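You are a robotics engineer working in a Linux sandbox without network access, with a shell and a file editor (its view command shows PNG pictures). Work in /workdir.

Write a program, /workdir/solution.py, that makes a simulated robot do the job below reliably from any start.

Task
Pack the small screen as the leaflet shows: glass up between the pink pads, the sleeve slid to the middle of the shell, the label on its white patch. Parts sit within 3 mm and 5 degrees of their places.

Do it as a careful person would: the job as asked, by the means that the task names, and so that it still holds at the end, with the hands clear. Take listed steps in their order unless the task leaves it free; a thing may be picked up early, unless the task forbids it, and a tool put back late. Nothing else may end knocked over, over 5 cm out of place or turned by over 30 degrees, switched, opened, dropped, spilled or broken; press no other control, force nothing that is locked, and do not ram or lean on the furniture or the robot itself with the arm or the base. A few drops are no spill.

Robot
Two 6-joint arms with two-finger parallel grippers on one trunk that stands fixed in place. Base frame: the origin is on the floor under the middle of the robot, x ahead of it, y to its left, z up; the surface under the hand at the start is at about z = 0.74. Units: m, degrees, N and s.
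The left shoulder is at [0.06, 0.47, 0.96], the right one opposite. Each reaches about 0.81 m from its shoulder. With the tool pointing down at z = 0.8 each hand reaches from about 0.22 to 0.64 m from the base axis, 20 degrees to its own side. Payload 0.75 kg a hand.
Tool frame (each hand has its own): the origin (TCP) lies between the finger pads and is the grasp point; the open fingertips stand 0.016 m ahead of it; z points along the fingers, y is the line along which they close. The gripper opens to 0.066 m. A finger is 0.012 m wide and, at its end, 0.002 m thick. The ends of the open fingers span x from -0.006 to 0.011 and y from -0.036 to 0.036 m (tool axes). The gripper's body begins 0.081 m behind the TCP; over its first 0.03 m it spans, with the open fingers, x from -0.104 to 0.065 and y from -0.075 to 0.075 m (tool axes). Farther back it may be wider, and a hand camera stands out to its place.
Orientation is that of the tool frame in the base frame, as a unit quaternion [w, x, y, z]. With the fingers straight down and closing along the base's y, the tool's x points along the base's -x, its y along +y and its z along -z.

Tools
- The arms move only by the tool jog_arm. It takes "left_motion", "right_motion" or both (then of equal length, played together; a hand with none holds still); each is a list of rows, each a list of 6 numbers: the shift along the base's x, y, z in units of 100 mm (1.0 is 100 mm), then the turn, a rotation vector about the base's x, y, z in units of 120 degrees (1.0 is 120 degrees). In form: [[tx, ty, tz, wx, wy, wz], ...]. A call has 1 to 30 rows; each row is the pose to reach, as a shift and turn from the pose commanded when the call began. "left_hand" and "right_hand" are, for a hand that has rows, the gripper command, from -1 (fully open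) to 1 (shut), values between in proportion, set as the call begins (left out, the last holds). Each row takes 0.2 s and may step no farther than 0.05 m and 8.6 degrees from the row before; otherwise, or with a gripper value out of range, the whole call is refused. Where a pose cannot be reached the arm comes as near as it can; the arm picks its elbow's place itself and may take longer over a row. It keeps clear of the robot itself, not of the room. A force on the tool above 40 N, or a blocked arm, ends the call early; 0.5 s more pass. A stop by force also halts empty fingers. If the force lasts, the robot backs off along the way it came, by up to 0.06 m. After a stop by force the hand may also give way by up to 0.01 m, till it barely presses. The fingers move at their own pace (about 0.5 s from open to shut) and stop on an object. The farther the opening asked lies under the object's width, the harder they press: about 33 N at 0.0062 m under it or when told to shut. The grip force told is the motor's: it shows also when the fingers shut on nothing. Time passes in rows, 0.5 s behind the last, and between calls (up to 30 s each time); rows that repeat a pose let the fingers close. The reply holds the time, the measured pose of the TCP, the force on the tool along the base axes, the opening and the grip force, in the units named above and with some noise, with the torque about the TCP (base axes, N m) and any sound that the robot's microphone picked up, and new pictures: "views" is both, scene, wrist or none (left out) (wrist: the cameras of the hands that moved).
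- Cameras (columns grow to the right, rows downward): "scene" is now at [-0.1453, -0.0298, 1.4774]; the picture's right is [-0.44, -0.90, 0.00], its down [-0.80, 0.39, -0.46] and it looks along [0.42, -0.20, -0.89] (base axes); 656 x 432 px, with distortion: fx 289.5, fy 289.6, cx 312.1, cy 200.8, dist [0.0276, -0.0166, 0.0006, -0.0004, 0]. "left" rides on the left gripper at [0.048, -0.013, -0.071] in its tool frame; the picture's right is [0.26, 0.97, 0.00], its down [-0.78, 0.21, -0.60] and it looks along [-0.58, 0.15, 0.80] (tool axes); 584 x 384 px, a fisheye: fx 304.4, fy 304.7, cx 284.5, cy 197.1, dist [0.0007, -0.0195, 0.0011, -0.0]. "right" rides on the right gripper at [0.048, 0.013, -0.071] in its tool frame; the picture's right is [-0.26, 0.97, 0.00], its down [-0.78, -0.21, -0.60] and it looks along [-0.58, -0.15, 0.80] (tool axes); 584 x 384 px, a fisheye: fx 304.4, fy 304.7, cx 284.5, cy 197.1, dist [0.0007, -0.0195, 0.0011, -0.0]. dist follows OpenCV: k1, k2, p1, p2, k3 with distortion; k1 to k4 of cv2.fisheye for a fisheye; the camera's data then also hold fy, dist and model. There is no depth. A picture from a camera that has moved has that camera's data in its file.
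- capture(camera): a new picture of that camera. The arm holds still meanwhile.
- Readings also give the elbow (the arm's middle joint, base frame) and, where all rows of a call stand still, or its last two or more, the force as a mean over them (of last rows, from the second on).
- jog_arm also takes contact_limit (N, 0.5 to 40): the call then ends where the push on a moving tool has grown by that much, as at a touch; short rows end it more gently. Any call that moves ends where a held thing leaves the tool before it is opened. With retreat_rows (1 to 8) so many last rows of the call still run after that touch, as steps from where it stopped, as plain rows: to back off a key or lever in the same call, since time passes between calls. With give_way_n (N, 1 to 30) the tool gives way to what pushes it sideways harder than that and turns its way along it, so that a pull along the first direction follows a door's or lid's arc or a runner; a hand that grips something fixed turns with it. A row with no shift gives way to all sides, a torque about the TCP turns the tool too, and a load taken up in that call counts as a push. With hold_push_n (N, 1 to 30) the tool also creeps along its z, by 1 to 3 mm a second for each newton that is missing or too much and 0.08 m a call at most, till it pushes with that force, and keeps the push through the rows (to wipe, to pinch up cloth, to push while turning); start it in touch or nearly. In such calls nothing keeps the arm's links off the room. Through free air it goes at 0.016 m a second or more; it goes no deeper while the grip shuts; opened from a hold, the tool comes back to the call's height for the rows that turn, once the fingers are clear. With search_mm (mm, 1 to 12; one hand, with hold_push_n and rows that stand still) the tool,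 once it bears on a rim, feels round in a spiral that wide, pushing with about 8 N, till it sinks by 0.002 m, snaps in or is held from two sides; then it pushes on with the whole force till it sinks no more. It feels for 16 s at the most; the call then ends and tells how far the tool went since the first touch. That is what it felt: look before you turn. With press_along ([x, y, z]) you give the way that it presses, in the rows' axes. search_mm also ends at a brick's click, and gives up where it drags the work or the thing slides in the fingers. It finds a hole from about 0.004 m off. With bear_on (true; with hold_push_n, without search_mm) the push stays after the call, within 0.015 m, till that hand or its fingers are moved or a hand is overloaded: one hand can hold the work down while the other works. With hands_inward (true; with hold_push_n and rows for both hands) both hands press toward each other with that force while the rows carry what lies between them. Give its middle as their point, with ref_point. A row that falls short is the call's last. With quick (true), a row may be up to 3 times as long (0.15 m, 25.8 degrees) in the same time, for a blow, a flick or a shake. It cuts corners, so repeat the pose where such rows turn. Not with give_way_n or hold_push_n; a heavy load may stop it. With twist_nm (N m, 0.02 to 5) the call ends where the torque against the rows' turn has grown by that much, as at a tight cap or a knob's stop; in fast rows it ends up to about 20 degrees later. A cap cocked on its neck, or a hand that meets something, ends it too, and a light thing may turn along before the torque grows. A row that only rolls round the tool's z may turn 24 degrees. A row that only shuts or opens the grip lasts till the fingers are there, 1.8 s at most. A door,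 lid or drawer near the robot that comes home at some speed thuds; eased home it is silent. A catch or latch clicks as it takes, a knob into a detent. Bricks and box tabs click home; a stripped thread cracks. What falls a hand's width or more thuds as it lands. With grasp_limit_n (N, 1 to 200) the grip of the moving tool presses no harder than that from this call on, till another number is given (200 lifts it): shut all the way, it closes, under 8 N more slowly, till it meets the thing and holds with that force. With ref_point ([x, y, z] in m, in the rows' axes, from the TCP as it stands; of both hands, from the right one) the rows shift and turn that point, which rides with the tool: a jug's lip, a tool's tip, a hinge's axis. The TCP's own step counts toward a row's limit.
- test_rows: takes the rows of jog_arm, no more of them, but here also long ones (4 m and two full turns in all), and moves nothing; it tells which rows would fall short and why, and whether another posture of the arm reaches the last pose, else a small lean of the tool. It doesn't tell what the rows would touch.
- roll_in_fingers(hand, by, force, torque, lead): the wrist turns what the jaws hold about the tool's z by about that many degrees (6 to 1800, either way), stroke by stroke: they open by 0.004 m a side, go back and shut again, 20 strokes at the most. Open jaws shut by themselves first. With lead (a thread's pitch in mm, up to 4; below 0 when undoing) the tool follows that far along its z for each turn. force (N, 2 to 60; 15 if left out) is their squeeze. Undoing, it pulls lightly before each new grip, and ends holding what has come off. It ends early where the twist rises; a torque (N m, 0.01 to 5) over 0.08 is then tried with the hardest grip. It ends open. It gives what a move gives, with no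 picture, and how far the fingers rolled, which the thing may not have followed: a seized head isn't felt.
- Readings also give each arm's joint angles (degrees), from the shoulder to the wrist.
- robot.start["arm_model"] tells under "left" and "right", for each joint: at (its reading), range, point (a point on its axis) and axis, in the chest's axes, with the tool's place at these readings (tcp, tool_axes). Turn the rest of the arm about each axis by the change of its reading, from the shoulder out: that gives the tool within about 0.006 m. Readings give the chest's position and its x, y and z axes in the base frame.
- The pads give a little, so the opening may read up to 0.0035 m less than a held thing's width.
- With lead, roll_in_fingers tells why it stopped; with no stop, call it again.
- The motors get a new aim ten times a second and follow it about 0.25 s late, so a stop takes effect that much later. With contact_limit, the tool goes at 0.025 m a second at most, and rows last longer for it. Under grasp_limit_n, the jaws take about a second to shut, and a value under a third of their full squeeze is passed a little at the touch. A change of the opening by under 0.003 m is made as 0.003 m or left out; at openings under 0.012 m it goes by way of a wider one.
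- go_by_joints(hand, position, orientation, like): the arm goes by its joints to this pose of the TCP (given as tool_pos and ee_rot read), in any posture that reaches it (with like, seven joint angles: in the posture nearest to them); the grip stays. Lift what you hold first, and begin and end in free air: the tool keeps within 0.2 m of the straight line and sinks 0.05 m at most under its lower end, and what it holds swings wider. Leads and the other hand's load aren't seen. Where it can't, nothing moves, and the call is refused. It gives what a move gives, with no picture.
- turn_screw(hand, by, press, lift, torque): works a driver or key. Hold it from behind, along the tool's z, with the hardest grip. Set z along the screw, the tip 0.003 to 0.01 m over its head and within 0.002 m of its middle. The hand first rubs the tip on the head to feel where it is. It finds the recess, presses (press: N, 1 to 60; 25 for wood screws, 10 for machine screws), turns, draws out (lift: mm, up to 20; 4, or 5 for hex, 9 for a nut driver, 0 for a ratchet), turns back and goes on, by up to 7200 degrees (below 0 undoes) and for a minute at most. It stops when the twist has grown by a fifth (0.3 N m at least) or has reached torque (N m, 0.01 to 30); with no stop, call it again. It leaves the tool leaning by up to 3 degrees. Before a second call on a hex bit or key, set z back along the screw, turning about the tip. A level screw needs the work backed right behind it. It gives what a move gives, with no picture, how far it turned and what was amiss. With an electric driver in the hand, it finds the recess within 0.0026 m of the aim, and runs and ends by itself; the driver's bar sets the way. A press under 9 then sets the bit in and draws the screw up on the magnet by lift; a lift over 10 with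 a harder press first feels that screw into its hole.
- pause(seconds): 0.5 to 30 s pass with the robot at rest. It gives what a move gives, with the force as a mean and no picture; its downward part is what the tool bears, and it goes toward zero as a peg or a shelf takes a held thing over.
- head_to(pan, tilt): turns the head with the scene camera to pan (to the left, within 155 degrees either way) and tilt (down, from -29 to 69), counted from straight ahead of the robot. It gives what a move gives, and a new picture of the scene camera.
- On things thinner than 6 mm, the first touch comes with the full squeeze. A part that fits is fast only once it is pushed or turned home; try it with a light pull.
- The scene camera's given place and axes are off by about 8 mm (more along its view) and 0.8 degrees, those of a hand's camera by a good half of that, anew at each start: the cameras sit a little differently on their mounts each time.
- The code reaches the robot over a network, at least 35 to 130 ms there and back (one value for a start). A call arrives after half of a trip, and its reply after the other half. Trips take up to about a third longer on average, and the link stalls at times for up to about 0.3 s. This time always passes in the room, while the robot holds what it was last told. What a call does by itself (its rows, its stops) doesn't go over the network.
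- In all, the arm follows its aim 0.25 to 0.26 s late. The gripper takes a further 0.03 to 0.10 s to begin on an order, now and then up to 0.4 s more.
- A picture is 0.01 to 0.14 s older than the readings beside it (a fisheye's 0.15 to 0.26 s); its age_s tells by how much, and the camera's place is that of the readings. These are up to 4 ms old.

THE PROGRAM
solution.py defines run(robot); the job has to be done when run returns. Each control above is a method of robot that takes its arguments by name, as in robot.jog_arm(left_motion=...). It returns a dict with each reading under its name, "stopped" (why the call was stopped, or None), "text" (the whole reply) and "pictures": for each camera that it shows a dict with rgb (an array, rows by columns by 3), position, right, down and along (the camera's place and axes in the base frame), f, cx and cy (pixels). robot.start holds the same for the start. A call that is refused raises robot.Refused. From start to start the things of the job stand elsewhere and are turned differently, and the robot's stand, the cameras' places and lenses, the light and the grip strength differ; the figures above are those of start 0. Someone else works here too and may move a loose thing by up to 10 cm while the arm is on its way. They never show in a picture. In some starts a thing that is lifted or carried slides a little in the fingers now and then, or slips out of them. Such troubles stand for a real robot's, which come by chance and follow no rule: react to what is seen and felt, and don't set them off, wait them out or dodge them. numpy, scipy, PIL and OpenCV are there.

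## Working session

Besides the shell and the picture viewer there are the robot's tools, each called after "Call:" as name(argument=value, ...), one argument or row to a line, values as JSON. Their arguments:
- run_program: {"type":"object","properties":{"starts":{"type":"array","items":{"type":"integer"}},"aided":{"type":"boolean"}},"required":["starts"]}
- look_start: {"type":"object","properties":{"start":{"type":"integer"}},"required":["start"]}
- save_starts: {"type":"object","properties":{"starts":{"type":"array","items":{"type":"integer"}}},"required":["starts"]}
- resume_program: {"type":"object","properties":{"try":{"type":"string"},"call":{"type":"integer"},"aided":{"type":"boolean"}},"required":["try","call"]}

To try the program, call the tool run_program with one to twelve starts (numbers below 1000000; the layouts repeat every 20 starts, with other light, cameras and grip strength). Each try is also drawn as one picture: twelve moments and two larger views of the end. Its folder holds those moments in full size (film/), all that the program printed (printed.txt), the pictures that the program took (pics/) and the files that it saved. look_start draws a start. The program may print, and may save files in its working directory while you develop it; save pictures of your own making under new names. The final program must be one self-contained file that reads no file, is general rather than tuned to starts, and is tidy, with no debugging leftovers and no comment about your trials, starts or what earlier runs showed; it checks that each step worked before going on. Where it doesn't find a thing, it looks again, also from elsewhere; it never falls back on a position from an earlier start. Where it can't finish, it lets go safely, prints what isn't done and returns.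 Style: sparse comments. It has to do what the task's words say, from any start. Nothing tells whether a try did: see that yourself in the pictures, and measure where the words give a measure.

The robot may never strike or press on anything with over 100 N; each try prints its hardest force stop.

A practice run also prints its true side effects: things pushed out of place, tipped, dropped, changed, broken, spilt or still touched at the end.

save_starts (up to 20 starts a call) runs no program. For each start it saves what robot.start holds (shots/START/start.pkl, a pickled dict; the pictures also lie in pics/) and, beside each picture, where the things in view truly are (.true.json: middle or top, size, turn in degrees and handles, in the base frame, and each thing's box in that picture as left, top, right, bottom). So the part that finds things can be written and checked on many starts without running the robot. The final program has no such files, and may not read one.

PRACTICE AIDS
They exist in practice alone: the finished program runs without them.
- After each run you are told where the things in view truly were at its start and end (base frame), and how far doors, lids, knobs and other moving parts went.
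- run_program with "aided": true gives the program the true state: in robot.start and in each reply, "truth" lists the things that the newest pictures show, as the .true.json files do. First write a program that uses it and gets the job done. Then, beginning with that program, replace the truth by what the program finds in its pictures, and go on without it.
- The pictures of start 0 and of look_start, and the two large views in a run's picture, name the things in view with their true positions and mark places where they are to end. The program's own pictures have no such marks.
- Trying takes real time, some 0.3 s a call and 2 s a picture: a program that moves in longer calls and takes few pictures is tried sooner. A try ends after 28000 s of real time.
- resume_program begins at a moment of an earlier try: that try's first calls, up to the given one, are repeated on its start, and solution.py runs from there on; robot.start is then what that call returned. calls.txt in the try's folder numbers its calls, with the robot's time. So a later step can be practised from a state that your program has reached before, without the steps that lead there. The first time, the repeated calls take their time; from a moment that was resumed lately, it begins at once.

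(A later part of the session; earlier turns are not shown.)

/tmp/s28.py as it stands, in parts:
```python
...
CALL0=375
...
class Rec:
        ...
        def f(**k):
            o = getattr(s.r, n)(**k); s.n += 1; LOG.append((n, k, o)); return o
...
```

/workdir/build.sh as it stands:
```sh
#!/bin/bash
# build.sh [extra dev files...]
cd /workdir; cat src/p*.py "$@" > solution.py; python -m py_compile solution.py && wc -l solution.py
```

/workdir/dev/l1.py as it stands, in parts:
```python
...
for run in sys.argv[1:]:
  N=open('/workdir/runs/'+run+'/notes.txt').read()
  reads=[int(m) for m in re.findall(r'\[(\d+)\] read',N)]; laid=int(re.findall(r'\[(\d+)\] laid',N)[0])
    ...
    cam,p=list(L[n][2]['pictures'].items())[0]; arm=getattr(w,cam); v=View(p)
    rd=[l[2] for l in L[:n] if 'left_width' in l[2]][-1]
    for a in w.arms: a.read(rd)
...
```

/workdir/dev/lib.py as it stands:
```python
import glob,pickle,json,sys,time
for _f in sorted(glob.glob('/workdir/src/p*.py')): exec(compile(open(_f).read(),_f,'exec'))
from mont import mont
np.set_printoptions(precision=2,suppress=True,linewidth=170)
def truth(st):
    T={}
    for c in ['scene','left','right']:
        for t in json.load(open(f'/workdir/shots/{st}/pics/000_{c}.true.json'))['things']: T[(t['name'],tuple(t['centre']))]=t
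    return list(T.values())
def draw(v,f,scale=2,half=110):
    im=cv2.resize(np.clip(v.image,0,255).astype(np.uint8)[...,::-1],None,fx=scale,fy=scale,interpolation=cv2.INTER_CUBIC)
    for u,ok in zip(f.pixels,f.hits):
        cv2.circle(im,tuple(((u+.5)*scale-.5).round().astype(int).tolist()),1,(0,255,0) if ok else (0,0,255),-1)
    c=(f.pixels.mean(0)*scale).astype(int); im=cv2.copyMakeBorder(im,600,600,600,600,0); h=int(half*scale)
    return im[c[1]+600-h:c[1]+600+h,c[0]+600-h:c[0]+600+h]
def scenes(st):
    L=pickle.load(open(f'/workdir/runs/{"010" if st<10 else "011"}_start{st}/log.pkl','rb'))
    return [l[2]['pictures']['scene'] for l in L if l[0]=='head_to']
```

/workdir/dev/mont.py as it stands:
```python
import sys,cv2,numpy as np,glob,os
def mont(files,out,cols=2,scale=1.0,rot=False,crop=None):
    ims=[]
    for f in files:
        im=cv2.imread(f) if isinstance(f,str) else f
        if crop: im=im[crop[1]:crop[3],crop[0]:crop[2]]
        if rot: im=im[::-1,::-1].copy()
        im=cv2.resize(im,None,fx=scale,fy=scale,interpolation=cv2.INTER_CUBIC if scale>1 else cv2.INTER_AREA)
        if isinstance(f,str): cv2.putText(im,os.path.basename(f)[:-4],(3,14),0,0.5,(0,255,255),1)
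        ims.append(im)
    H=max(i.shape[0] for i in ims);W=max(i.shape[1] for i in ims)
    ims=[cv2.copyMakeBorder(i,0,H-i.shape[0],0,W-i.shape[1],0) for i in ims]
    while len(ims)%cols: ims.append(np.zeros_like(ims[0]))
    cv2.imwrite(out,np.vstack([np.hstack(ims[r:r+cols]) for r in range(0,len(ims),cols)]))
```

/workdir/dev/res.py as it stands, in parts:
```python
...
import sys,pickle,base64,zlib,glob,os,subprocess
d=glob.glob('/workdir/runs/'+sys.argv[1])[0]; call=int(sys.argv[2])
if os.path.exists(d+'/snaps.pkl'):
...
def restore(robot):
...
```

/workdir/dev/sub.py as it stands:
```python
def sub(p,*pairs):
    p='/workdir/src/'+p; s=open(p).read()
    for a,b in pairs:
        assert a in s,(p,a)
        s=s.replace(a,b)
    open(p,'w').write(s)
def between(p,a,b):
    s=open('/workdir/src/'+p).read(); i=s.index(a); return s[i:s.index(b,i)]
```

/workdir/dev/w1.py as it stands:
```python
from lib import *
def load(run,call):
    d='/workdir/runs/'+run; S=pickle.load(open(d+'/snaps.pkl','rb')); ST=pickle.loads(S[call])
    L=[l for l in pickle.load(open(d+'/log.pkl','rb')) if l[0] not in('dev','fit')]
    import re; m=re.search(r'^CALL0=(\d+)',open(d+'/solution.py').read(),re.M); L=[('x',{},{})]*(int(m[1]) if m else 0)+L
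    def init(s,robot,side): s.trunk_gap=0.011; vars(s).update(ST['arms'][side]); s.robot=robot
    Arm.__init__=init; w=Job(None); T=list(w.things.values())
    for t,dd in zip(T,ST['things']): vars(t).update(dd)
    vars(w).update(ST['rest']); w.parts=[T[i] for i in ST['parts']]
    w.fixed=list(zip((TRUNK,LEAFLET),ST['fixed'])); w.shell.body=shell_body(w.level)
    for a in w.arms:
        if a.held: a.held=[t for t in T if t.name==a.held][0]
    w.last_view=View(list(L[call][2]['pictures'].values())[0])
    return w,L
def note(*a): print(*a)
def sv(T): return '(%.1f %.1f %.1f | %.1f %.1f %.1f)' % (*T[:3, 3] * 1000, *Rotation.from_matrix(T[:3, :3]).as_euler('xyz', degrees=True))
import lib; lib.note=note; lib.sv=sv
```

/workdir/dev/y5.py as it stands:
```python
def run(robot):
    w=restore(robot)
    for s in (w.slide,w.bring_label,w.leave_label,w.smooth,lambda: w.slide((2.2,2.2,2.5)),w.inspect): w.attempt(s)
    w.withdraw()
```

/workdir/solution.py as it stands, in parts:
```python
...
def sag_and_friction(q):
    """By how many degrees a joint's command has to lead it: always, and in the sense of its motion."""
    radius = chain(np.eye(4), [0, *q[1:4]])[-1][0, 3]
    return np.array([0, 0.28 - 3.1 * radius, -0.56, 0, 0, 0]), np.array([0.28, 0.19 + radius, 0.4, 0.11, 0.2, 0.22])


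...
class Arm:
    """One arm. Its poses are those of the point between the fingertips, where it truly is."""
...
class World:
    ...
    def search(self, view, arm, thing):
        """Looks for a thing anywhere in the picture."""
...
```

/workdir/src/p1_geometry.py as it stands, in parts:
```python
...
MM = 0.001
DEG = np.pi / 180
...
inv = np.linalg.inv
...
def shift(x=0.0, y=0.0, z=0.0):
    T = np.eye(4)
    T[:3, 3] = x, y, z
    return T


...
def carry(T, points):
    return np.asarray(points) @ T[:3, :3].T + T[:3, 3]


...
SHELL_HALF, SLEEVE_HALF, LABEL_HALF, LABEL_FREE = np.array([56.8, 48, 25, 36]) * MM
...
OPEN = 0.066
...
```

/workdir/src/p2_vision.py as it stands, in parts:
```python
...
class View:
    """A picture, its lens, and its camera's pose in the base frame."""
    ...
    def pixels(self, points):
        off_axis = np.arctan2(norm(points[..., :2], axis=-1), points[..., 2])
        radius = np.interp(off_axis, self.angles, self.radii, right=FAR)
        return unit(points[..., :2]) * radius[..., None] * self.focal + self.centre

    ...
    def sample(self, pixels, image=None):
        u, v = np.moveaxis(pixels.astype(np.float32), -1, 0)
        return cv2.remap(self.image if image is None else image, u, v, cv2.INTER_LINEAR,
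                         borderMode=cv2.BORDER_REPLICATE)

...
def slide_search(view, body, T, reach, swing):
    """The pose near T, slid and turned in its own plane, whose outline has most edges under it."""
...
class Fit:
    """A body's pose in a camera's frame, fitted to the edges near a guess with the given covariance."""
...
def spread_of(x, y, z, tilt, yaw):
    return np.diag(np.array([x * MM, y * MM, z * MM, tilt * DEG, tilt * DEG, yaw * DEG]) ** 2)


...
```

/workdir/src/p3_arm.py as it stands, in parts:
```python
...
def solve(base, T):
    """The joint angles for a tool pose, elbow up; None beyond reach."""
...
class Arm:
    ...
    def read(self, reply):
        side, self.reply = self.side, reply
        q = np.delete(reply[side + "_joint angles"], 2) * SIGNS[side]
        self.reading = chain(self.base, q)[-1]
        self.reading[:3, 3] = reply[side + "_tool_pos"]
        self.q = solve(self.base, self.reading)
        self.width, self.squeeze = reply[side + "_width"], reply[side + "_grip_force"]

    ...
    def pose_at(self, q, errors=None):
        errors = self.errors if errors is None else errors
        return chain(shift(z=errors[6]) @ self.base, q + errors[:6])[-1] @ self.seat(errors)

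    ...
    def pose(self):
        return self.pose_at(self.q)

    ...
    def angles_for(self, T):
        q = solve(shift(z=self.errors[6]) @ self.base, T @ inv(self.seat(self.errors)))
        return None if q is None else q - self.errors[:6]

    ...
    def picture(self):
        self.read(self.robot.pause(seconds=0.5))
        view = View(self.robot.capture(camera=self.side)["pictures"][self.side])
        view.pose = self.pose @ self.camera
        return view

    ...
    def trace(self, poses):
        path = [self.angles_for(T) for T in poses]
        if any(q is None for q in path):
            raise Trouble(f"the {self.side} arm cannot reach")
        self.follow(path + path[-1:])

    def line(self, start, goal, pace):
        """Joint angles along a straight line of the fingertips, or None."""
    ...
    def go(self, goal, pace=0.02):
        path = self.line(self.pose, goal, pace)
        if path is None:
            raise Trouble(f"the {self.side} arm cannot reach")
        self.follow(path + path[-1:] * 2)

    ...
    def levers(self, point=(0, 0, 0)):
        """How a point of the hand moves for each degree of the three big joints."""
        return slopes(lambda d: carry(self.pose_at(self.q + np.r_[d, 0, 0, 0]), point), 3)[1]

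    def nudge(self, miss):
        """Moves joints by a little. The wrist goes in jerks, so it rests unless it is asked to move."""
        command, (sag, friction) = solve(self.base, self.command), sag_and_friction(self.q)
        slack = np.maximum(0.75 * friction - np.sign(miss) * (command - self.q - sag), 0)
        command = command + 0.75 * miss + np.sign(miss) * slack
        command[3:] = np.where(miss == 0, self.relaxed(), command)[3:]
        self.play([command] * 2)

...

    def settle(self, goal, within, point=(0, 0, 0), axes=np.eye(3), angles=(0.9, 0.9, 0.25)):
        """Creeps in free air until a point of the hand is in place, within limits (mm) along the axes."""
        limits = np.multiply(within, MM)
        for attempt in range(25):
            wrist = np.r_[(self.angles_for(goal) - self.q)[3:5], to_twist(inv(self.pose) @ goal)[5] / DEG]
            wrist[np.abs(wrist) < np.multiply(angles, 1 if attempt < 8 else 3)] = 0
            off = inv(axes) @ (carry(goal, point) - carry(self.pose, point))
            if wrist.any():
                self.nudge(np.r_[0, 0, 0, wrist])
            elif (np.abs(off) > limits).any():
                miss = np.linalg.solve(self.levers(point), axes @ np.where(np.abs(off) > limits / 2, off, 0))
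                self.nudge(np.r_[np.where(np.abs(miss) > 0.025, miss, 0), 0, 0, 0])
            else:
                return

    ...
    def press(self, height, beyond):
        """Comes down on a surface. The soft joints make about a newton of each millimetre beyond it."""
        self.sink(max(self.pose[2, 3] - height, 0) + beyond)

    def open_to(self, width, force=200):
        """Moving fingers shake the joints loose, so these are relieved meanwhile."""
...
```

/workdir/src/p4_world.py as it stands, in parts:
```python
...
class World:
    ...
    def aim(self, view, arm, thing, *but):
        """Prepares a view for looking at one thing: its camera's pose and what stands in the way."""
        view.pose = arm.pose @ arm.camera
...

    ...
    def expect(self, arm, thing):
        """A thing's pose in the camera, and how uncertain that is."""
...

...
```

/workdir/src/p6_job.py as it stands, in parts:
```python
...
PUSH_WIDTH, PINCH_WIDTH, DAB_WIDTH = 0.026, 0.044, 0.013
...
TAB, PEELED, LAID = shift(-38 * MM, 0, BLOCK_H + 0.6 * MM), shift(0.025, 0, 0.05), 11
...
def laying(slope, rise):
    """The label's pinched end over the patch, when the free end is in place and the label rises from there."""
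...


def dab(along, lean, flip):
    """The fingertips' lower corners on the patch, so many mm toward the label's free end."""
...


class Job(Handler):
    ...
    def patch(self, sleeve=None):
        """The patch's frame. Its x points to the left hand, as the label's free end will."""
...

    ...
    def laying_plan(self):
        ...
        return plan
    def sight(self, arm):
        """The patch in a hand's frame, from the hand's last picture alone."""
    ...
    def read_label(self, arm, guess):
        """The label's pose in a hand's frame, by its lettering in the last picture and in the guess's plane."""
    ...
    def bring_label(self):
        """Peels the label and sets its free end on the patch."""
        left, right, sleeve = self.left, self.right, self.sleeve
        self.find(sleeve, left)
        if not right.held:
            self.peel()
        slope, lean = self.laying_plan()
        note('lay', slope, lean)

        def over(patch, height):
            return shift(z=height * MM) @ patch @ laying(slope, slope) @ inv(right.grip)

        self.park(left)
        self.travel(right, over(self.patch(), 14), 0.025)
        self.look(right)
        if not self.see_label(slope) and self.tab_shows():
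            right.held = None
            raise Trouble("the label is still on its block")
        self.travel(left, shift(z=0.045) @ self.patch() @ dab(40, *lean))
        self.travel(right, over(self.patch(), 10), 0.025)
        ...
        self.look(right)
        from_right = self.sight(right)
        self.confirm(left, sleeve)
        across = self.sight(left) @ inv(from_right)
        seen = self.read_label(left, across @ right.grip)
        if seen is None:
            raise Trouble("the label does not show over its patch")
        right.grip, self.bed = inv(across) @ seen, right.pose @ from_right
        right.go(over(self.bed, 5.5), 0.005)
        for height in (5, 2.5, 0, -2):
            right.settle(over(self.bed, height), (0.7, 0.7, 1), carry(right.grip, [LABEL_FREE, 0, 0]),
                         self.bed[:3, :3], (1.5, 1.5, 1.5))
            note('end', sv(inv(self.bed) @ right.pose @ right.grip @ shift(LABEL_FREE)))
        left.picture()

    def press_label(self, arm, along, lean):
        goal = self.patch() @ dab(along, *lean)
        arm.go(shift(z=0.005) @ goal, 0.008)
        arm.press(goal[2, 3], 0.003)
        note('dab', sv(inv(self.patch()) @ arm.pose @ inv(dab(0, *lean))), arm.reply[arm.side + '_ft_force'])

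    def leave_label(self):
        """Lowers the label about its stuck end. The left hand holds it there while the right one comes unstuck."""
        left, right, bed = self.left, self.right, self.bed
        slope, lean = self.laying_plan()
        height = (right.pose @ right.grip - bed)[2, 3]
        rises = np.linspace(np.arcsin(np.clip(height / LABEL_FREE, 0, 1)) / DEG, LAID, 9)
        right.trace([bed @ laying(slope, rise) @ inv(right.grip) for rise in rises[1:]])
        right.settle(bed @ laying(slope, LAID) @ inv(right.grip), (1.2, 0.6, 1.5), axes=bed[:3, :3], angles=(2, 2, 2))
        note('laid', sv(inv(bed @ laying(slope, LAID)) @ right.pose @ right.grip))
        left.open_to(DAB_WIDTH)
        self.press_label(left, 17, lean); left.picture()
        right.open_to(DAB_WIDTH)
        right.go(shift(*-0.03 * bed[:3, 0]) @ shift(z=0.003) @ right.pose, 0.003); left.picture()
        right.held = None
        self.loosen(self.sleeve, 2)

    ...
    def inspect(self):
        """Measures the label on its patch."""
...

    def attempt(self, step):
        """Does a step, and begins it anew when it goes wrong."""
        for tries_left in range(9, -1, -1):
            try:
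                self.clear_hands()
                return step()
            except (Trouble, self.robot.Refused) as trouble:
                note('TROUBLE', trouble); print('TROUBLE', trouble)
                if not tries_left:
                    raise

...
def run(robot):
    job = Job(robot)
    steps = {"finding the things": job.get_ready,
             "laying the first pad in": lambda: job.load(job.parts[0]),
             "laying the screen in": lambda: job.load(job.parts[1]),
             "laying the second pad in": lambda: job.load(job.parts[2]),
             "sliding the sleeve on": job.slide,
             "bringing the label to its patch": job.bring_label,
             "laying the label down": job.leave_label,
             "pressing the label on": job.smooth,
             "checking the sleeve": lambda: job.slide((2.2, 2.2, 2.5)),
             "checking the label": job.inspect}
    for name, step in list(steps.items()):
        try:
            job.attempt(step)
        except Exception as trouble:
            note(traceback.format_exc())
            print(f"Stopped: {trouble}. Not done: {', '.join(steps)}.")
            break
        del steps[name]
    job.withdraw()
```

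View /workdir/v/a.png

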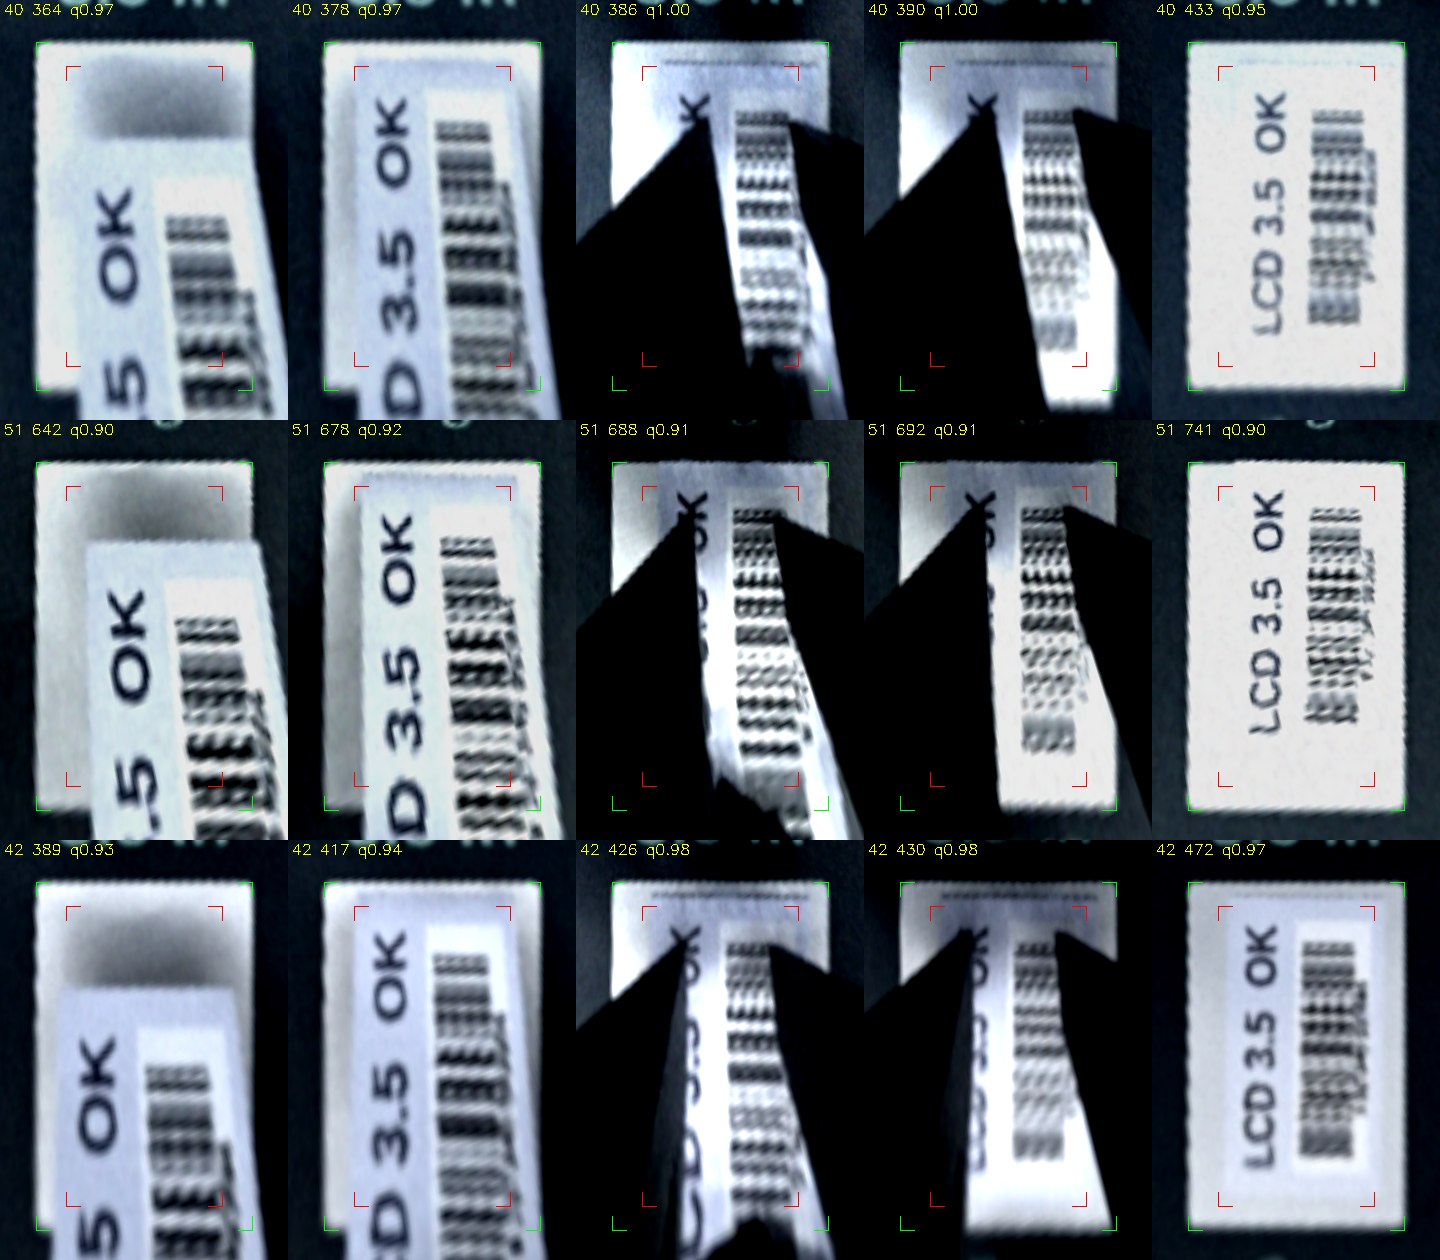

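```bash
cd /workdir/dev; cat > y6.py <<'E'
def run(robot):
    w=restore(robot); left,right=w.left,w.right
    slope,lean=w.laying_plan()
    def over(patch, height): return shift(z=height * MM) @ patch @ laying(slope, slope) @ inv(right.grip)
    def pics(tag):
        w.picture(right); r=w.sight(right); w.picture(left); l=w.sight(left)
        note('PIC',tag,'right sees',sv(inv(w.bed)@right.pose@r),'left sees',sv(inv(w.bed)@left.pose@l),'pinch',sv(inv(w.bed)@right.pose@right.grip))
    w.picture(right); from_right=w.sight(right); w.picture(left)
    across = w.sight(left) @ inv(from_right)
    seen = w.read_label(left, across @ right.grip)
    right.grip, w.bed = inv(across) @ seen, right.pose @ from_right; bed=w.bed
    pics('start')
    right.go(over(w.bed, 5.5), 0.005)
    for height in (5, 2.5, 0, -2):
        right.settle(over(w.bed, height), (0.7, 0.7, 1), carry(right.grip, [LABEL_FREE, 0, 0]), w.bed[:3, :3], (1.5, 1.5, 1.5))
    pics('touch')
    height = (right.pose @ right.grip - bed)[2, 3]
    rises = np.linspace(np.arcsin(np.clip(height / LABEL_FREE, 0, 1)) / DEG, LAID, 9)
    right.trace([bed @ laying(slope, rise) @ inv(right.grip) for rise in rises[1:5]]); pics('mid')
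    right.trace([bed @ laying(slope, rise) @ inv(right.grip) for rise in rises[5:]])
    right.settle(bed @ laying(slope, LAID) @ inv(right.grip), (1.2, 0.6, 1.5), axes=bed[:3, :3], angles=(2, 2, 2)); pics('laid')
    left.open_to(DAB_WIDTH)
    goal = w.patch() @ dab(17, *lean)
    left.go(shift(z=0.005) @ goal, 0.008); pics('hover')
    left.press(goal[2, 3], 0.003); pics('press')
    right.open_to(DAB_WIDTH); pics('open')
    right.go(shift(*-0.03 * bed[:3, 0]) @ shift(z=0.003) @ right.pose, 0.003)
    left.go(shift(z=0.006) @ left.pose, 0.008); pics('lifted')
E
cat > l7.py <<'E'
# rectified patch plane in all left pictures of an experiment
from w1 import *
import sys,cv2,re
from mont import mont
ims=[]; run,base,brun=sys.argv[1],int(sys.argv[2]),sys.argv[3]
w,_=load(brun,base)
L=[l for l in pickle.load(open('/workdir/runs/'+run+'/log.pkl','rb')) if l[0] not in('dev','fit')]; L=[('x',{},{})]*base+L
N=open('/workdir/runs/'+run+'/notes.txt').read()
for n,tag in re.findall(r'\[(\d+)\] PIC (\w+)',N):
    n=int(n); cam,p=list(L[n][2]['pictures'].items())[0]; arm=getattr(w,cam); v=View(p)
    rd=[l[2] for l in L[:n] if 'left_width' in l[2]][-1]
    for a in w.arms: a.read(rd)
    v.pose=arm.pose@arm.camera; w.last_view=v
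    w.aim(v,arm,w.sleeve); g0=w.expect(arm,w.sleeve)[0]; f=Fit(v,w.sleeve.body,slide_search(v,w.sleeve.body,g0,0.005,0),spread_of(3,3,2,0.3,1),(9,7,5,3,2,2))
    P=inv(v.pose)@w.patch(v.pose@f.T)
    g=np.stack(np.meshgrid(np.arange(36,-34,-1/6),np.arange(32,-32,-1/6),[0],indexing='ij'),-1)[:,:,0]*MM
    im=v.sample(v.pixels(carry(P,g)),np.asarray(p['rgb'],np.float32))[...,::-1]
    hi=np.percentile(im,93); im=np.clip((im/hi)*230,0,255).astype(np.uint8).copy()
    for hx,hy,c in((29,18,(0,255,0)),(25,13,(0,0,255))):
        for sx in(1,-1):
            for sy in(1,-1):
                u,vv=int((32-sy*hy)*6),int((36-sx*hx)*6); cv2.line(im,(u,vv),(u+sy*14,vv),c,1); cv2.line(im,(u,vv),(u,vv+sx*14),c,1)
    cv2.putText(im,tag+' '+str(n)+' q%.2f'%f.quality,(3,14),0,0.5,(0,255,255),1); ims.append(im)
mont(ims,'/workdir/v/a.png',4)
E
python res.py 043_start40 364 y6.py
```

```text
1865 solution.py
```

Call:
resume_program(
  try="043_start40",
  call=364,
)

```text
start 40: the program ran to its end; ended at 597 s after 57 calls; force stops 0; side effects: none; picture: runs/044_start40/film.png
truly, at the start (base frame, m): moulded screen shell middle [0.388, -0.142, 0.747], turned -178.0 degrees; foam pad middle [0.439, 0.03, 0.756], turned 17.0 degrees; small phone screen middle [0.41, 0.121, 0.756], turned 17.0 degrees; foam pad middle [0.382, 0.211, 0.756], turned 17.0 degrees; card sleeve middle [0.432, -0.275, 0.749], turned -21.0 degrees; sleeve label middle [0.295, -0.397, 0.785], turned 20.0 degrees; ribbed pad rest middle [0.41, 0.121, 0.747], turned -73.0 degrees; label block middle [0.32, -0.388, 0.762], turned -70.0 degrees; sleeve leaflet middle [0.68, -0.005, 0.873], turned -80.0 degrees
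truly, at the end (base frame, m): moulded screen shell middle [0.351, -0.089, 0.748], turned 115.0 degrees; foam pad middle [0.352, -0.089, 0.752], turned -65.0 degrees; card sleeve middle [0.35, -0.086, 0.749], turned 115.0 degrees; sleeve label middle [0.351, -0.084, 0.757], turned 114.0 degrees; ribbed pad rest middle [0.41, 0.121, 0.747], turned -73.0 degrees; label block middle [0.32, -0.388, 0.762], turned -70.0 degrees; sleeve leaflet middle [0.68, -0.005, 0.873], turned -80.0 degrees
```

```bash
cd /workdir/dev; grep PIC ../runs/044_start40/notes.txt | cut -c1-190; python l7.py 044_start40 364 043_start40
```

```text
[372] PIC start right sees (0.1 0.1 -0.1 | 0.1 0.1 -0.0) left sees (-0.1 0.4 -0.7 | 0.1 -0.4 -0.1) pinch (-2.9 -0.6 35.1 | 0.5 39.8 1.1)
[387] PIC touch right sees (0.2 0.4 -0.2 | 0.1 0.1 0.0) left sees (-0.3 0.5 -0.7 | 0.2 -0.4 -0.1) pinch (-2.2 -0.7 22.3 | -0.5 40.6 -0.1)
[392] PIC mid right sees (0.2 -0.0 -0.3 | 0.1 0.0 -0.0) left sees (-0.3 0.4 -0.7 | 0.1 -0.3 -0.2) pinch (-7.1 -2.3 15.6 | -0.9 40.3 -0.6)
[399] PIC laid right sees (-0.0 2.1 0.4 | 0.0 0.2 0.2) left sees (0.1 2.1 -0.8 | 0.1 -0.4 0.0) pinch (-9.1 0.4 6.7 | -0.3 40.3 -0.2)
[405] PIC hover right sees (0.1 2.3 0.1 | 0.3 0.1 0.2) left sees (0.0 2.6 -1.0 | 0.1 -0.3 0.1) pinch (-8.9 0.7 7.3 | -0.2 40.4 -0.1)
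[410] PIC press right sees (0.2 2.5 0.1 | 0.0 0.0 0.2) left sees (-0.0 2.5 -1.0 | 0.1 -0.4 0.0) pinch (-8.2 0.9 7.9 | -0.3 40.3 -0.1)
[415] PIC open right sees (-1.1 2.2 -0.0 | 0.0 0.0 -1.1) left sees (-1.3 2.3 -1.1 | -0.1 -0.4 -0.8) pinch (-7.5 1.0 8.1 | -0.4 40.4 -0.1)
[421] PIC lifted right sees (-1.0 2.4 0.3 | 0.2 -0.0 -1.0) left sees (-0.5 2.5 -0.9 | 0.0 -0.4 -1.0) pinch (-36.7 1.7 10.4 | -0.4 40.5 0.2)
```

View /workdir/v/a.png

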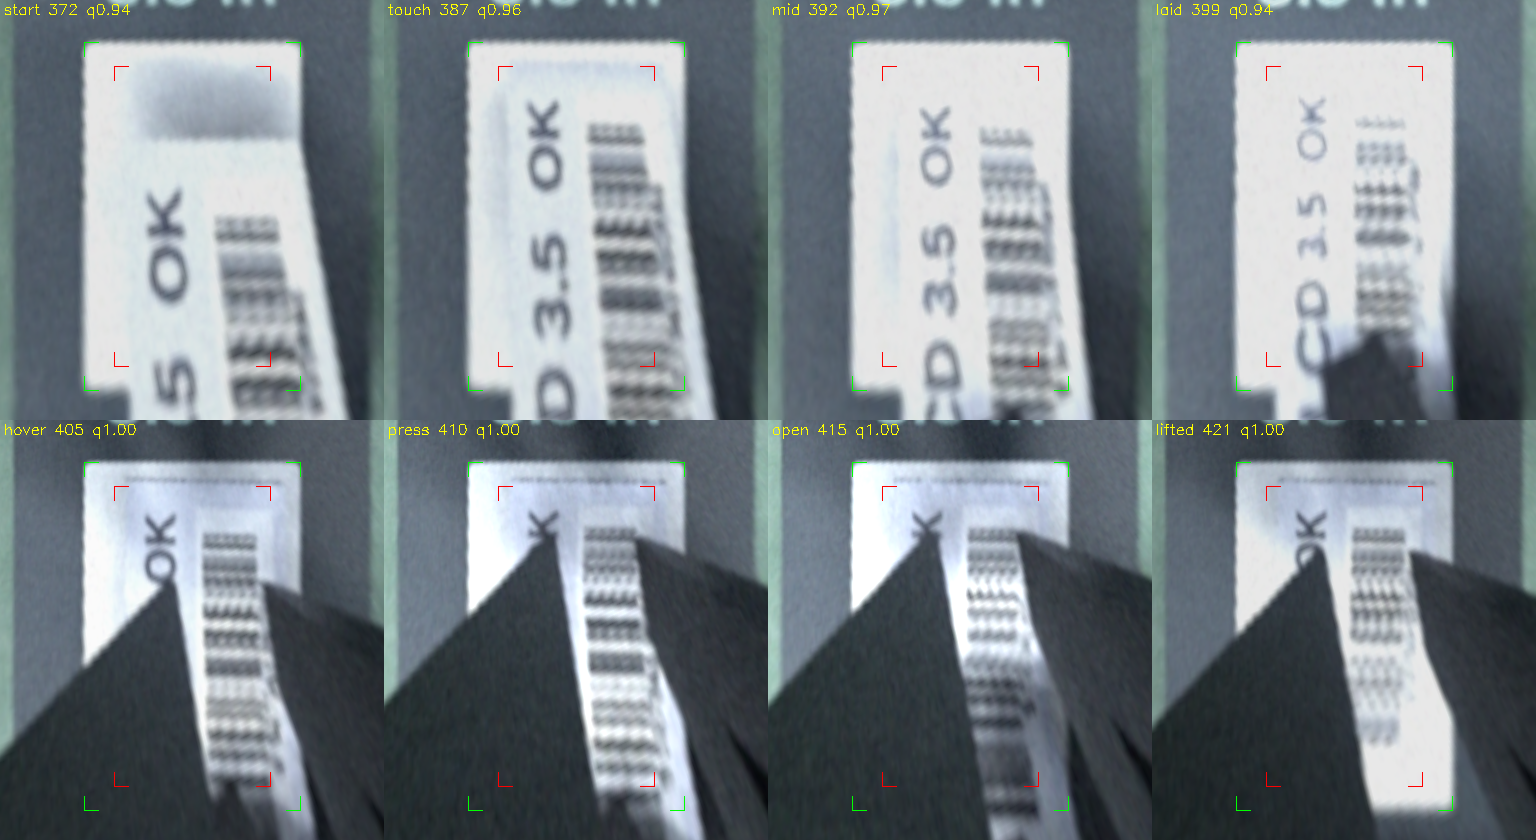

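```bash
cd /workdir; cat > /tmp/e3.py <<'E'
exec(open('/workdir/dev/sub.py').read())
sub('p3_arm.py',
('''    def settle(self''','''    def glide(self, poses, point):
        """Leads a point of the hand through close poses with the big joints, which wait rather than turn back."""
        places = [carry(T, point) for T in poses]
        for before, place in zip(places, places[1:]):
            step, miss = np.linalg.solve(self.levers(point), np.c_[place - before, place - carry(self.pose, point)]).T
            self.nudge(np.r_[np.where(miss * step > 0, miss, 0), 0, 0, 0])
            note('glide', (place - carry(self.pose, point)) * 1000, sv(inv(WORLD.bed) @ self.pose @ self.grip))

    def settle(self'''))
sub('p6_job.py',
(between('p6_job.py','        right.go(over(self.bed, 5.5)','    def press_label'),'''
    def lower_label(self):
        """Lowers the label about its free end, which sticks somewhere on the way. The wrist keeps still meanwhile."""
        right, slope = self.right, self.laying_plan()[0]
        global WORLD; WORLD = self
        arc = [self.bed @ laying(slope, rise) @ inv(right.grip) for rise in np.arange(slope, LAID - 3, -2.5)]
        path = [arc[0] + steps * (arc[0] - arc[1]) for steps in range(5, 0, -1)] + arc
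        middle, sticking = carry(right.grip, [0.02, 0, 0]), arc[len(arc) // 2]
        if right.pose[2, 3] > arc[0][2, 3]:
            back = np.linalg.solve(right.levers(middle), (path[0] - sticking)[:3, 3])
            start = right.pose_at(right.angles_for(sticking) + np.r_[back, 0, 0, 0])
            right.go(start, 0.005)
            right.settle(start, (1.5, 1.5, 1.5), middle, angles=(1, 1, 1))
        right.glide([T for T in path if T[2, 3] < right.pose[2, 3] + 2 * MM], middle)
        note('laid', sv(inv(self.bed @ laying(slope, LAID)) @ right.pose @ right.grip))

'''),
(between('p6_job.py','        """Lowers the label about its stuck','        left.open_to(DAB_WIDTH)'),'''        """The left hand holds the label down while the right one comes unstuck."""
        left, right, bed, lean = self.left, self.right, self.bed, self.laying_plan()[1]
'''),
('''             "laying the label down": job.leave_label,''','''             "laying the label down": job.lower_label,
             "letting go of the label": job.leave_label,'''),
('''        note('lay', slope, lean)

        def over(patch, height):
            return shift(z=height * MM) @ patch @ laying(slope, slope) @ inv(right.grip)
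''','''        note('lay', slope, lean)

        def over(patch, height):
            return shift(z=height * MM) @ patch @ laying(slope, slope) @ inv(right.grip)
'''),
('''"""Peels the label and sets its free end on the patch."""''','''"""Peels the label and measures it over its patch."""'''),
('''lean); left.picture()''','''lean)'''),('''0.003); left.picture()''','''0.003)'''),
('''    def attempt(self, step):
        """Does a step, and begins it anew when it goes wrong."""
        for tries_left in range(9, -1, -1):''','''    def attempt(self, step, tries=10):
        """Does a step, and begins it anew when it goes wrong."""
        for tries_left in reversed(range(tries)):'''),
('''            job.attempt(step)''','''            job.attempt(step, 2 if step == job.inspect else 10)'''),
)
E
python /tmp/e3.py; cd dev; cat > y7.py <<'E'
def run(robot):
    w=restore(robot); left,right=w.left,w.right
    w.picture(right); from_right=w.sight(right); w.picture(left)
    across = w.sight(left) @ inv(from_right)
    seen = w.read_label(left, across @ right.grip)
    right.grip, w.bed = inv(across) @ seen, right.pose @ from_right
    w.lower_label(); w.picture(left); print('sleeve moved',sv(inv(w.bed)@left.pose@w.sight(left))); w.leave_label()
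    left.go(shift(z=0.02)@left.pose,0.008); left.open_to(OPEN); right.go(shift(z=0.02)@right.pose,0.008); right.open_to(OPEN)
    w.inspect()
E
sed -i 's/w.bring_label,w.leave_label/w.bring_label,w.lower_label,w.leave_label/' y2.py y5.py; python res.py 043_start40 364 y7.py
```

```text
1858 solution.py
```

Call:
resume_program(
  try="043_start40",
  call=364,
)

```text
start 40: the program ran to its end; ended at 593 s after 38 calls; force stops 0; side effects: none; picture: runs/045_start40/film.png
truly, at the start (base frame, m): moulded screen shell middle [0.388, -0.142, 0.747], turned -178.0 degrees; foam pad middle [0.439, 0.03, 0.756], turned 17.0 degrees; small phone screen middle [0.41, 0.121, 0.756], turned 17.0 degrees; foam pad middle [0.382, 0.211, 0.756], turned 17.0 degrees; card sleeve middle [0.432, -0.275, 0.749], turned -21.0 degrees; sleeve label middle [0.295, -0.397, 0.785], turned 20.0 degrees; ribbed pad rest middle [0.41, 0.121, 0.747], turned -73.0 degrees; label block middle [0.32, -0.388, 0.762], turned -70.0 degrees; sleeve leaflet middle [0.68, -0.005, 0.873], turned -80.0 degrees
truly, at the end (base frame, m): moulded screen shell middle [0.354, -0.088, 0.748], turned 116.0 degrees; foam pad middle [0.354, -0.087, 0.752], turned -64.0 degrees; card sleeve middle [0.354, -0.088, 0.749], turned 116.0 degrees; sleeve label middle [0.354, -0.086, 0.757], turned 115.0 degrees; ribbed pad rest middle [0.41, 0.121, 0.747], turned -73.0 degrees; label block middle [0.32, -0.388, 0.762], turned -70.0 degrees; sleeve leaflet middle [0.68, -0.005, 0.873], turned -80.0 degrees
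sleeve moved (-0.7 0.2 -0.8 | 0.2 -0.4 -0.2)
label (1.0 -0.9 0.0 | 0.0 0.0 -1.0)
```

```bash
cd /workdir/dev; grep -E 'glide|laid|settle' ../runs/045_start40/notes.txt | cut -c1-190; python res.py 043_start51 642 y7.py
```

```text
[370]     settle r 1 off (-0.0 -1.0 0.7 | 0.4 -0.1 0.2)
[371] glide [ 0.47 -0.79 -0.11] (2.3 0.1 28.2 | -2.2 40.2 -0.3)
[372] glide [ 1.84 -0.12  0.35] (1.3 1.6 26.6 | -1.9 40.2 -0.2)
[373] glide [ 1.54 -0.25 -0.89] (0.3 1.3 26.5 | -2.0 40.2 -0.3)
[374] glide [ 0.73  0.36 -0.89] (-1.5 0.9 25.3 | -1.8 40.3 -0.3)
[375] glide [0.27 0.16 0.18] (-2.5 0.4 23.0 | -1.7 40.3 -0.3)
[376] glide [-0.03 -0.16 -0.85] (-3.4 0.0 22.8 | -1.7 40.3 -0.4)
[377] glide [ 0.1   0.02 -0.25] (-4.4 0.2 21.0 | -1.3 40.4 -0.4)
[378] glide [-0.23  0.05 -0.48] (-5.4 -0.1 19.9 | -1.2 40.4 -0.4)
[379] glide [ 0.58 -0.5   0.03] (-5.3 0.4 18.0 | -1.0 40.4 -0.2)
[380] glide [-0.2  -0.88 -0.85] (-6.0 -0.5 17.5 | -1.1 40.4 -0.5)
[381] glide [-0.15 -0.3  -0.73] (-7.1 -0.2 15.9 | -0.8 40.4 -0.3)
[382] glide [-1.33 -0.48 -0.98] (-7.9 -1.3 14.7 | -0.8 40.4 -0.3)
[383] glide [-0.9  -0.76 -1.78] (-7.9 -1.1 14.0 | -0.7 40.4 -0.2)
[384] glide [-0.4  -0.77 -1.4 ] (-8.1 -0.7 12.1 | -0.4 40.4 -0.1)
[385] glide [-0.53 -1.   -0.43] (-8.2 -0.9 9.7 | -0.2 40.5 -0.0)
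[386] glide [-0.82 -0.85 -0.66] (-8.6 -1.1 8.4 | -0.1 40.5 0.0)
[387] glide [-0.87 -0.17 -1.5 ] (-9.4 -0.9 7.7 | 0.1 40.5 0.0)
[387] laid (-0.8 -0.9 0.7 | 0.1 0.5 0.0)
1858 solution.py
```

Call:
resume_program(
  try="043_start51",
  call=642,
)

```text
start 51: the program ran to its end; ended at 979 s after 38 calls; force stops 0; side effects: none; picture: runs/046_start51/film.png
truly, at the start (base frame, m): moulded screen shell middle [0.34, -0.211, 0.747], turned -145.0 degrees; foam pad middle [0.323, 0.018, 0.756], turned -14.0 degrees; small phone screen middle [0.347, 0.11, 0.756], turned -14.0 degrees; foam pad middle [0.37, 0.202, 0.756], turned -14.0 degrees; card sleeve middle [0.48, -0.356, 0.749], turned 124.0 degrees; sleeve label middle [0.331, -0.468, 0.785], turned -11.0 degrees; label block middle [0.357, -0.473, 0.762], turned -101.0 degrees; ribbed pad rest middle [0.347, 0.11, 0.747], turned -104.0 degrees; sleeve leaflet middle [0.586, -0.07, 0.873], turned -89.0 degrees
truly, at the end (base frame, m): moulded screen shell middle [0.282, -0.125, 0.748], turned 109.0 degrees; small phone screen middle [0.282, -0.125, 0.749], turned 109.0 degrees; foam pad middle [0.282, -0.125, 0.752], turned 110.0 degrees; card sleeve middle [0.283, -0.127, 0.749], turned -71.0 degrees; sleeve label middle [0.284, -0.124, 0.757], turned 110.0 degrees; label block middle [0.358, -0.473, 0.762], turned -101.0 degrees; ribbed pad rest middle [0.347, 0.11, 0.747], turned -104.0 degrees; sleeve leaflet middle [0.586, -0.07, 0.873], turned -89.0 degrees
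sleeve moved (-0.4 -0.2 0.1 | 0.1 -0.2 -0.1)
label (1.5 -2.1 -0.0 | 0.0 0.0 1.0)
```

```bash
cd /workdir/dev; grep -E 'glide|laid|settle' ../runs/046_start51/notes.txt | cut -c1-190
```

```text
[647]     settle r 0 off (-0.8 0.5 0.5 | 0.1 0.1 0.2)
[648] glide [ 0.15 -1.85 -1.34] (3.0 -0.5 29.2 | -2.1 39.3 -0.0)
[649] glide [ 0.64 -1.39 -1.46] (1.7 0.2 28.1 | -1.8 39.4 -0.1)
[650] glide [ 1.11 -0.42  1.26] (0.1 0.9 24.2 | -1.1 39.6 -0.0)
[651] glide [0.29 0.17 0.21] (-1.8 0.3 24.1 | -1.0 39.6 0.0)
[652] glide [ 1.46 -0.14  0.53] (-2.0 1.2 22.5 | -0.7 39.7 0.3)
[653] glide [1.75 0.66 0.85] (-3.6 1.7 21.0 | 0.0 39.9 0.5)
[654] glide [-2.24 -1.75 -1.43] (-3.6 -2.7 22.0 | -0.7 39.9 -0.1)
[655] glide [-1.94 -2.21 -1.61] (-3.9 -2.6 20.9 | -0.5 39.9 0.0)
[656] glide [-3.52 -2.09 -2.1 ] (-5.3 -3.9 20.0 | -0.3 40.0 -0.4)
[657] glide [-2.98 -1.39 -2.1 ] (-6.4 -3.3 18.7 | -0.1 40.2 0.0)
[658] glide [-2.82 -0.81 -0.58] (-7.5 -2.9 15.8 | 0.2 40.4 0.0)
[659] glide [-3.34 -1.3  -1.96] (-7.7 -3.5 15.7 | 0.3 40.3 -0.2)
[660] glide [-0.72 -0.84 -0.77] (-7.7 -1.2 13.0 | 1.0 40.4 0.8)
[661] glide [ 1.24 -0.43 -0.15] (-7.7 0.7 10.9 | 1.4 40.6 1.3)
[662] glide [-1.8  -2.72 -2.11] (-6.9 -2.8 11.3 | 1.1 40.4 0.9)
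[663] glide [-1.44 -2.15 -1.66] (-7.4 -2.4 9.4 | 1.3 40.7 1.0)
[664] glide [-1.72 -1.57 -1.41] (-8.2 -2.4 7.6 | 1.6 40.8 1.0)
[664] laid (0.2 -2.4 1.4 | 1.0 0.8 0.8)
```

```bash
cd /workdir/dev; cat lg.py; cat > lg2.py <<'E'
from w1 import *
import sys,re
run,a,b,side=sys.argv[1],int(sys.argv[2]),int(sys.argv[3]),sys.argv[4]
d='/workdir/runs/'+run
L=[l for l in pickle.load(open(d+'/log.pkl','rb')) if l[0] not in('dev','fit')]
m=re.search(r'^CALL0=(\d+)',open(d+'/solution.py').read(),re.M); L=[('x',{},{})]*(int(m[1]) if m else 0)+L
S=pickle.load(open(d+'/snaps.pkl','rb'))
class A: pass
arm=Arm.__new__(Arm); arm.side=side; arm.base=shift(0.06,0.47 if side=='left' else -0.47,0.96)
# integrate commands backward from the last snapshot
k=max(S); cmd=pickle.loads(S[k])['arms'][side]['command']; C={}
for n in range(k,a-2,-1):
    C[n]=cmd
    if L[n][0]=='jog_arm' and side+'_motion' in L[n][1]:
        r=np.array(L[n][1][side+'_motion'][-1]); P=np.eye(4); P[:3,:3]=Rotation.from_rotvec(r[3:]*120*DEG).as_matrix().T@cmd[:3,:3]; P[:3,3]=cmd[:3,3]-r[:3]/10; cmd=P
np.set_printoptions(precision=2,suppress=True,linewidth=200,formatter={'float':'{:6.2f}'.format})
q0=None
for n in range(a,b+1):
    if 'left_width' not in L[n][2]: continue
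    arm.read(L[n][2]); c=solve(arm.base,C[n]); sag,fr=sag_and_friction(arm.q)
    if q0 is None: q0=arm.q; c0=c; print('q',q0,'fr',fr)
    print(n,'dq',arm.q-q0,'dcmd',(c-c0)[:3],'lead',c-arm.q-sag); q0=arm.q; c0=c
E
python lg2.py 046_start51 647 664 right; python lg2.py 045_start40 370 387 right
```

```text
from w1 import *
import re
run,a,b,side=sys.argv[1],int(sys.argv[2]),int(sys.argv[3]),sys.argv[4]
d='/workdir/runs/'+run
L=[l for l in pickle.load(open(d+'/log.pkl','rb')) if l[0] not in('dev','fit')]
m=re.search(r'^CALL0=(\d+)',open(d+'/solution.py').read(),re.M); L=[('x',{},{})]*(int(m[1]) if m else 0)+L
for i in range(a,min(b+1,len(L))):
    n,k,r=L[i]
    if 't' in r: print(i,n[:5],len(k.get(side+'_motion',[])),r['t'],(np.array(r[side+'_tool_pos'])*1000).round(1),np.delete(r[side+'_joint angles'],2),'w',r[side+'_width'],r[side+'_grip_force'],'F',r[side+'_ft_force'],(r.get('stopped') or '')[:20])
q [ 42.24  26.47 137.71 123.94  44.05 -92.55] fr [  0.28   0.46   0.40   0.11   0.20   0.22]
647 dq [  0.00   0.00   0.00   0.00   0.00   0.00] dcmd [  0.00   0.00   0.00] lead [  0.24   0.46   0.62   0.45   0.45  -0.84]
648 dq [  0.06  -0.01   0.04  -0.11   0.00   0.05] dcmd [ -0.55   0.06   0.18] lead [ -0.36   0.53   0.75   0.36   0.25  -0.30]
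649 dq [ -0.05   0.04   0.22   0.30  -0.06  -0.06] dcmd [ -0.26   0.20   0.14] lead [ -0.57   0.69   0.68  -0.05   0.30  -0.19]
650 dq [ -0.10   0.52   0.05   0.28  -0.08  -0.11] dcmd [ -0.25   0.26   0.04] lead [ -0.73   0.43   0.67  -0.32   0.33  -0.08]
651 dq [ -0.40   0.02  -0.00  -0.48   0.05   0.20] dcmd [ -0.21   0.00   0.06] lead [ -0.54   0.42   0.73   0.23   0.20  -0.29]
652 dq [ -0.07   0.25  -0.01  -0.23   0.08   0.09] dcmd [ -0.10   0.12  -0.00] lead [ -0.57   0.29   0.74   0.46   0.12  -0.34]
653 dq [ -0.15   0.02   0.04  -0.30  -0.35   0.53] dcmd [ -0.21   0.15  -0.00] lead [ -0.63   0.42   0.70   0.55   0.47  -0.78]
654 dq [ -0.17   0.10  -0.55   0.09  -0.10  -0.19] dcmd [ -0.16   0.12  -1.14] lead [ -0.62   0.45   0.10   0.16   0.35  -0.06]
655 dq [ -0.05   0.20  -0.04   0.00   0.05  -0.07] dcmd [ -0.07   0.16  -0.00] lead [ -0.65   0.40   0.14   0.15   0.20   0.01]
656 dq [ -0.11   0.07  -0.05   0.32  -0.24   0.10] dcmd [ -0.12   0.18  -0.00] lead [ -0.67   0.50   0.19  -0.17   0.44  -0.08]
657 dq [ -0.25   0.15  -0.04  -0.64  -0.04   0.12] dcmd [  0.00   0.20  -0.00] lead [ -0.41   0.55   0.23   0.47   0.29  -0.20]
658 dq [ -0.04   0.46   0.03   0.45   0.03  -0.32] dcmd [ -0.00   0.28  -0.00] lead [ -0.38   0.37   0.20  -0.20   0.21   0.12]
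659 dq [ -0.03   0.05  -0.02   0.19   0.02  -0.03] dcmd [ -0.00   0.11  -0.00] lead [ -0.35   0.43   0.22  -0.39   0.19   0.15]
660 dq [ -0.09   0.37  -0.09  -0.91   0.01   0.54] dcmd [ -0.00   0.27  -0.00] lead [ -0.26   0.33   0.31   0.66   0.18  -0.39]
661 dq [  0.04   0.26   0.04  -0.25  -0.03   0.08] dcmd [ -0.06   0.25  -0.00] lead [ -0.35   0.32   0.27   0.50   0.22  -0.33]
662 dq [ -0.03   0.22  -0.53   0.16  -0.00   0.02] dcmd [ -0.15   0.27  -0.70] lead [ -0.48   0.38   0.10   0.09   0.22  -0.27]
663 dq [  0.02   0.20  -0.05  -0.02  -0.23  -0.05] dcmd [ -0.12   0.28  -0.00] lead [ -0.62   0.46   0.15   0.11   0.45  -0.20]
664 dq [ -0.06   0.28  -0.04   0.19  -0.02  -0.02] dcmd [ -0.09   0.27  -0.00] lead [ -0.66   0.45   0.19  -0.08   0.27  -0.18]
q [ 33.11  50.42  77.40  50.89  78.04 -25.94] fr [  0.28   0.70   0.40   0.11   0.20   0.22]
370 dq [  0.00   0.00   0.00   0.00   0.00   0.00] dcmd [  0.00   0.00   0.00] lead [  0.30  -0.58   0.13   0.28   0.25  -0.32]
371 dq [  0.01   0.00  -0.02   0.00   0.10   0.01] dcmd [ -0.58   0.00   0.29] lead [ -0.29  -0.59   0.43   0.25   0.15  -0.26]
372 dq [ -0.09   0.02   0.39   0.01  -0.12  -0.11] dcmd [ -0.18   1.21   0.06] lead [ -0.38   0.59   0.10   0.24   0.27  -0.14]
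373 dq [ -0.13  -0.02   0.04  -0.01   0.00  -0.13] dcmd [ -0.20   0.14  -0.00] lead [ -0.45   0.75   0.06   0.25   0.25  -0.01]
374 dq [ -0.21   0.14  -0.05  -0.11   0.01  -0.00] dcmd [ -0.19   0.27  -0.00] lead [ -0.43   0.89   0.11   0.35   0.24  -0.01]
375 dq [ -0.13   0.35  -0.18  -0.00  -0.03  -0.07] dcmd [ -0.10   0.28  -0.60] lead [ -0.40   0.81  -0.31   0.25   0.27   0.06]
376 dq [ -0.11   0.03  -0.01  -0.00  -0.01  -0.02] dcmd [ -0.09   0.12  -0.04] lead [ -0.39   0.90  -0.34   0.25   0.26   0.08]
377 dq [ -0.13   0.25  -0.01   0.03  -0.00   0.08] dcmd [ -0.10   0.22  -0.04] lead [ -0.35   0.87  -0.38   0.22   0.25  -0.00]
378 dq [ -0.13   0.17  -0.08  -0.02   0.02  -0.01] dcmd [ -0.08   0.17  -0.05] lead [ -0.31   0.87  -0.36   0.24   0.23   0.01]
379 dq [  0.01   0.27  -0.08   0.01  -0.00  -0.09] dcmd [ -0.06   0.19  -0.05] lead [ -0.38   0.80  -0.33   0.23   0.23   0.09]
380 dq [ -0.09   0.06  -0.06   0.01  -0.11  -0.00] dcmd [ -0.13   0.14  -0.03] lead [ -0.42   0.88  -0.30   0.23   0.34   0.09]
381 dq [ -0.14   0.27  -0.11  -0.03   0.15   0.01] dcmd [ -0.12   0.20  -0.00] lead [ -0.40   0.81  -0.19   0.26   0.10   0.08]
382 dq [ -0.10   0.30  -0.39  -0.10   0.09  -0.01] dcmd [ -0.07   0.23  -0.17] lead [ -0.36   0.74   0.03   0.35   0.01   0.09]
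383 dq [  0.00   0.10  -0.03  -0.00   0.01   0.02] dcmd [ -0.01   0.21   0.00] lead [ -0.38   0.85   0.06   0.25  -0.01   0.07]
384 dq [ -0.02   0.23   0.01   0.05  -0.07   0.01] dcmd [ -0.05   0.31  -0.37] lead [ -0.41   0.93  -0.32   0.20   0.07   0.06]
385 dq [ -0.02   0.41  -0.26  -0.00  -0.02   0.05] dcmd [ -0.07   0.29  -0.04] lead [ -0.46   0.81  -0.09   0.20   0.09   0.01]
386 dq [ -0.05   0.24  -0.19  -0.04   0.06   0.01] dcmd [ -0.07   0.16   0.00] lead [ -0.47   0.73   0.10   0.24   0.02  -0.00]
387 dq [ -0.09   0.04   0.10   0.01  -0.03  -0.03] dcmd [ -0.04   0.19  -0.00] lead [ -0.42   0.87  -0.00   0.23   0.06   0.03]
```

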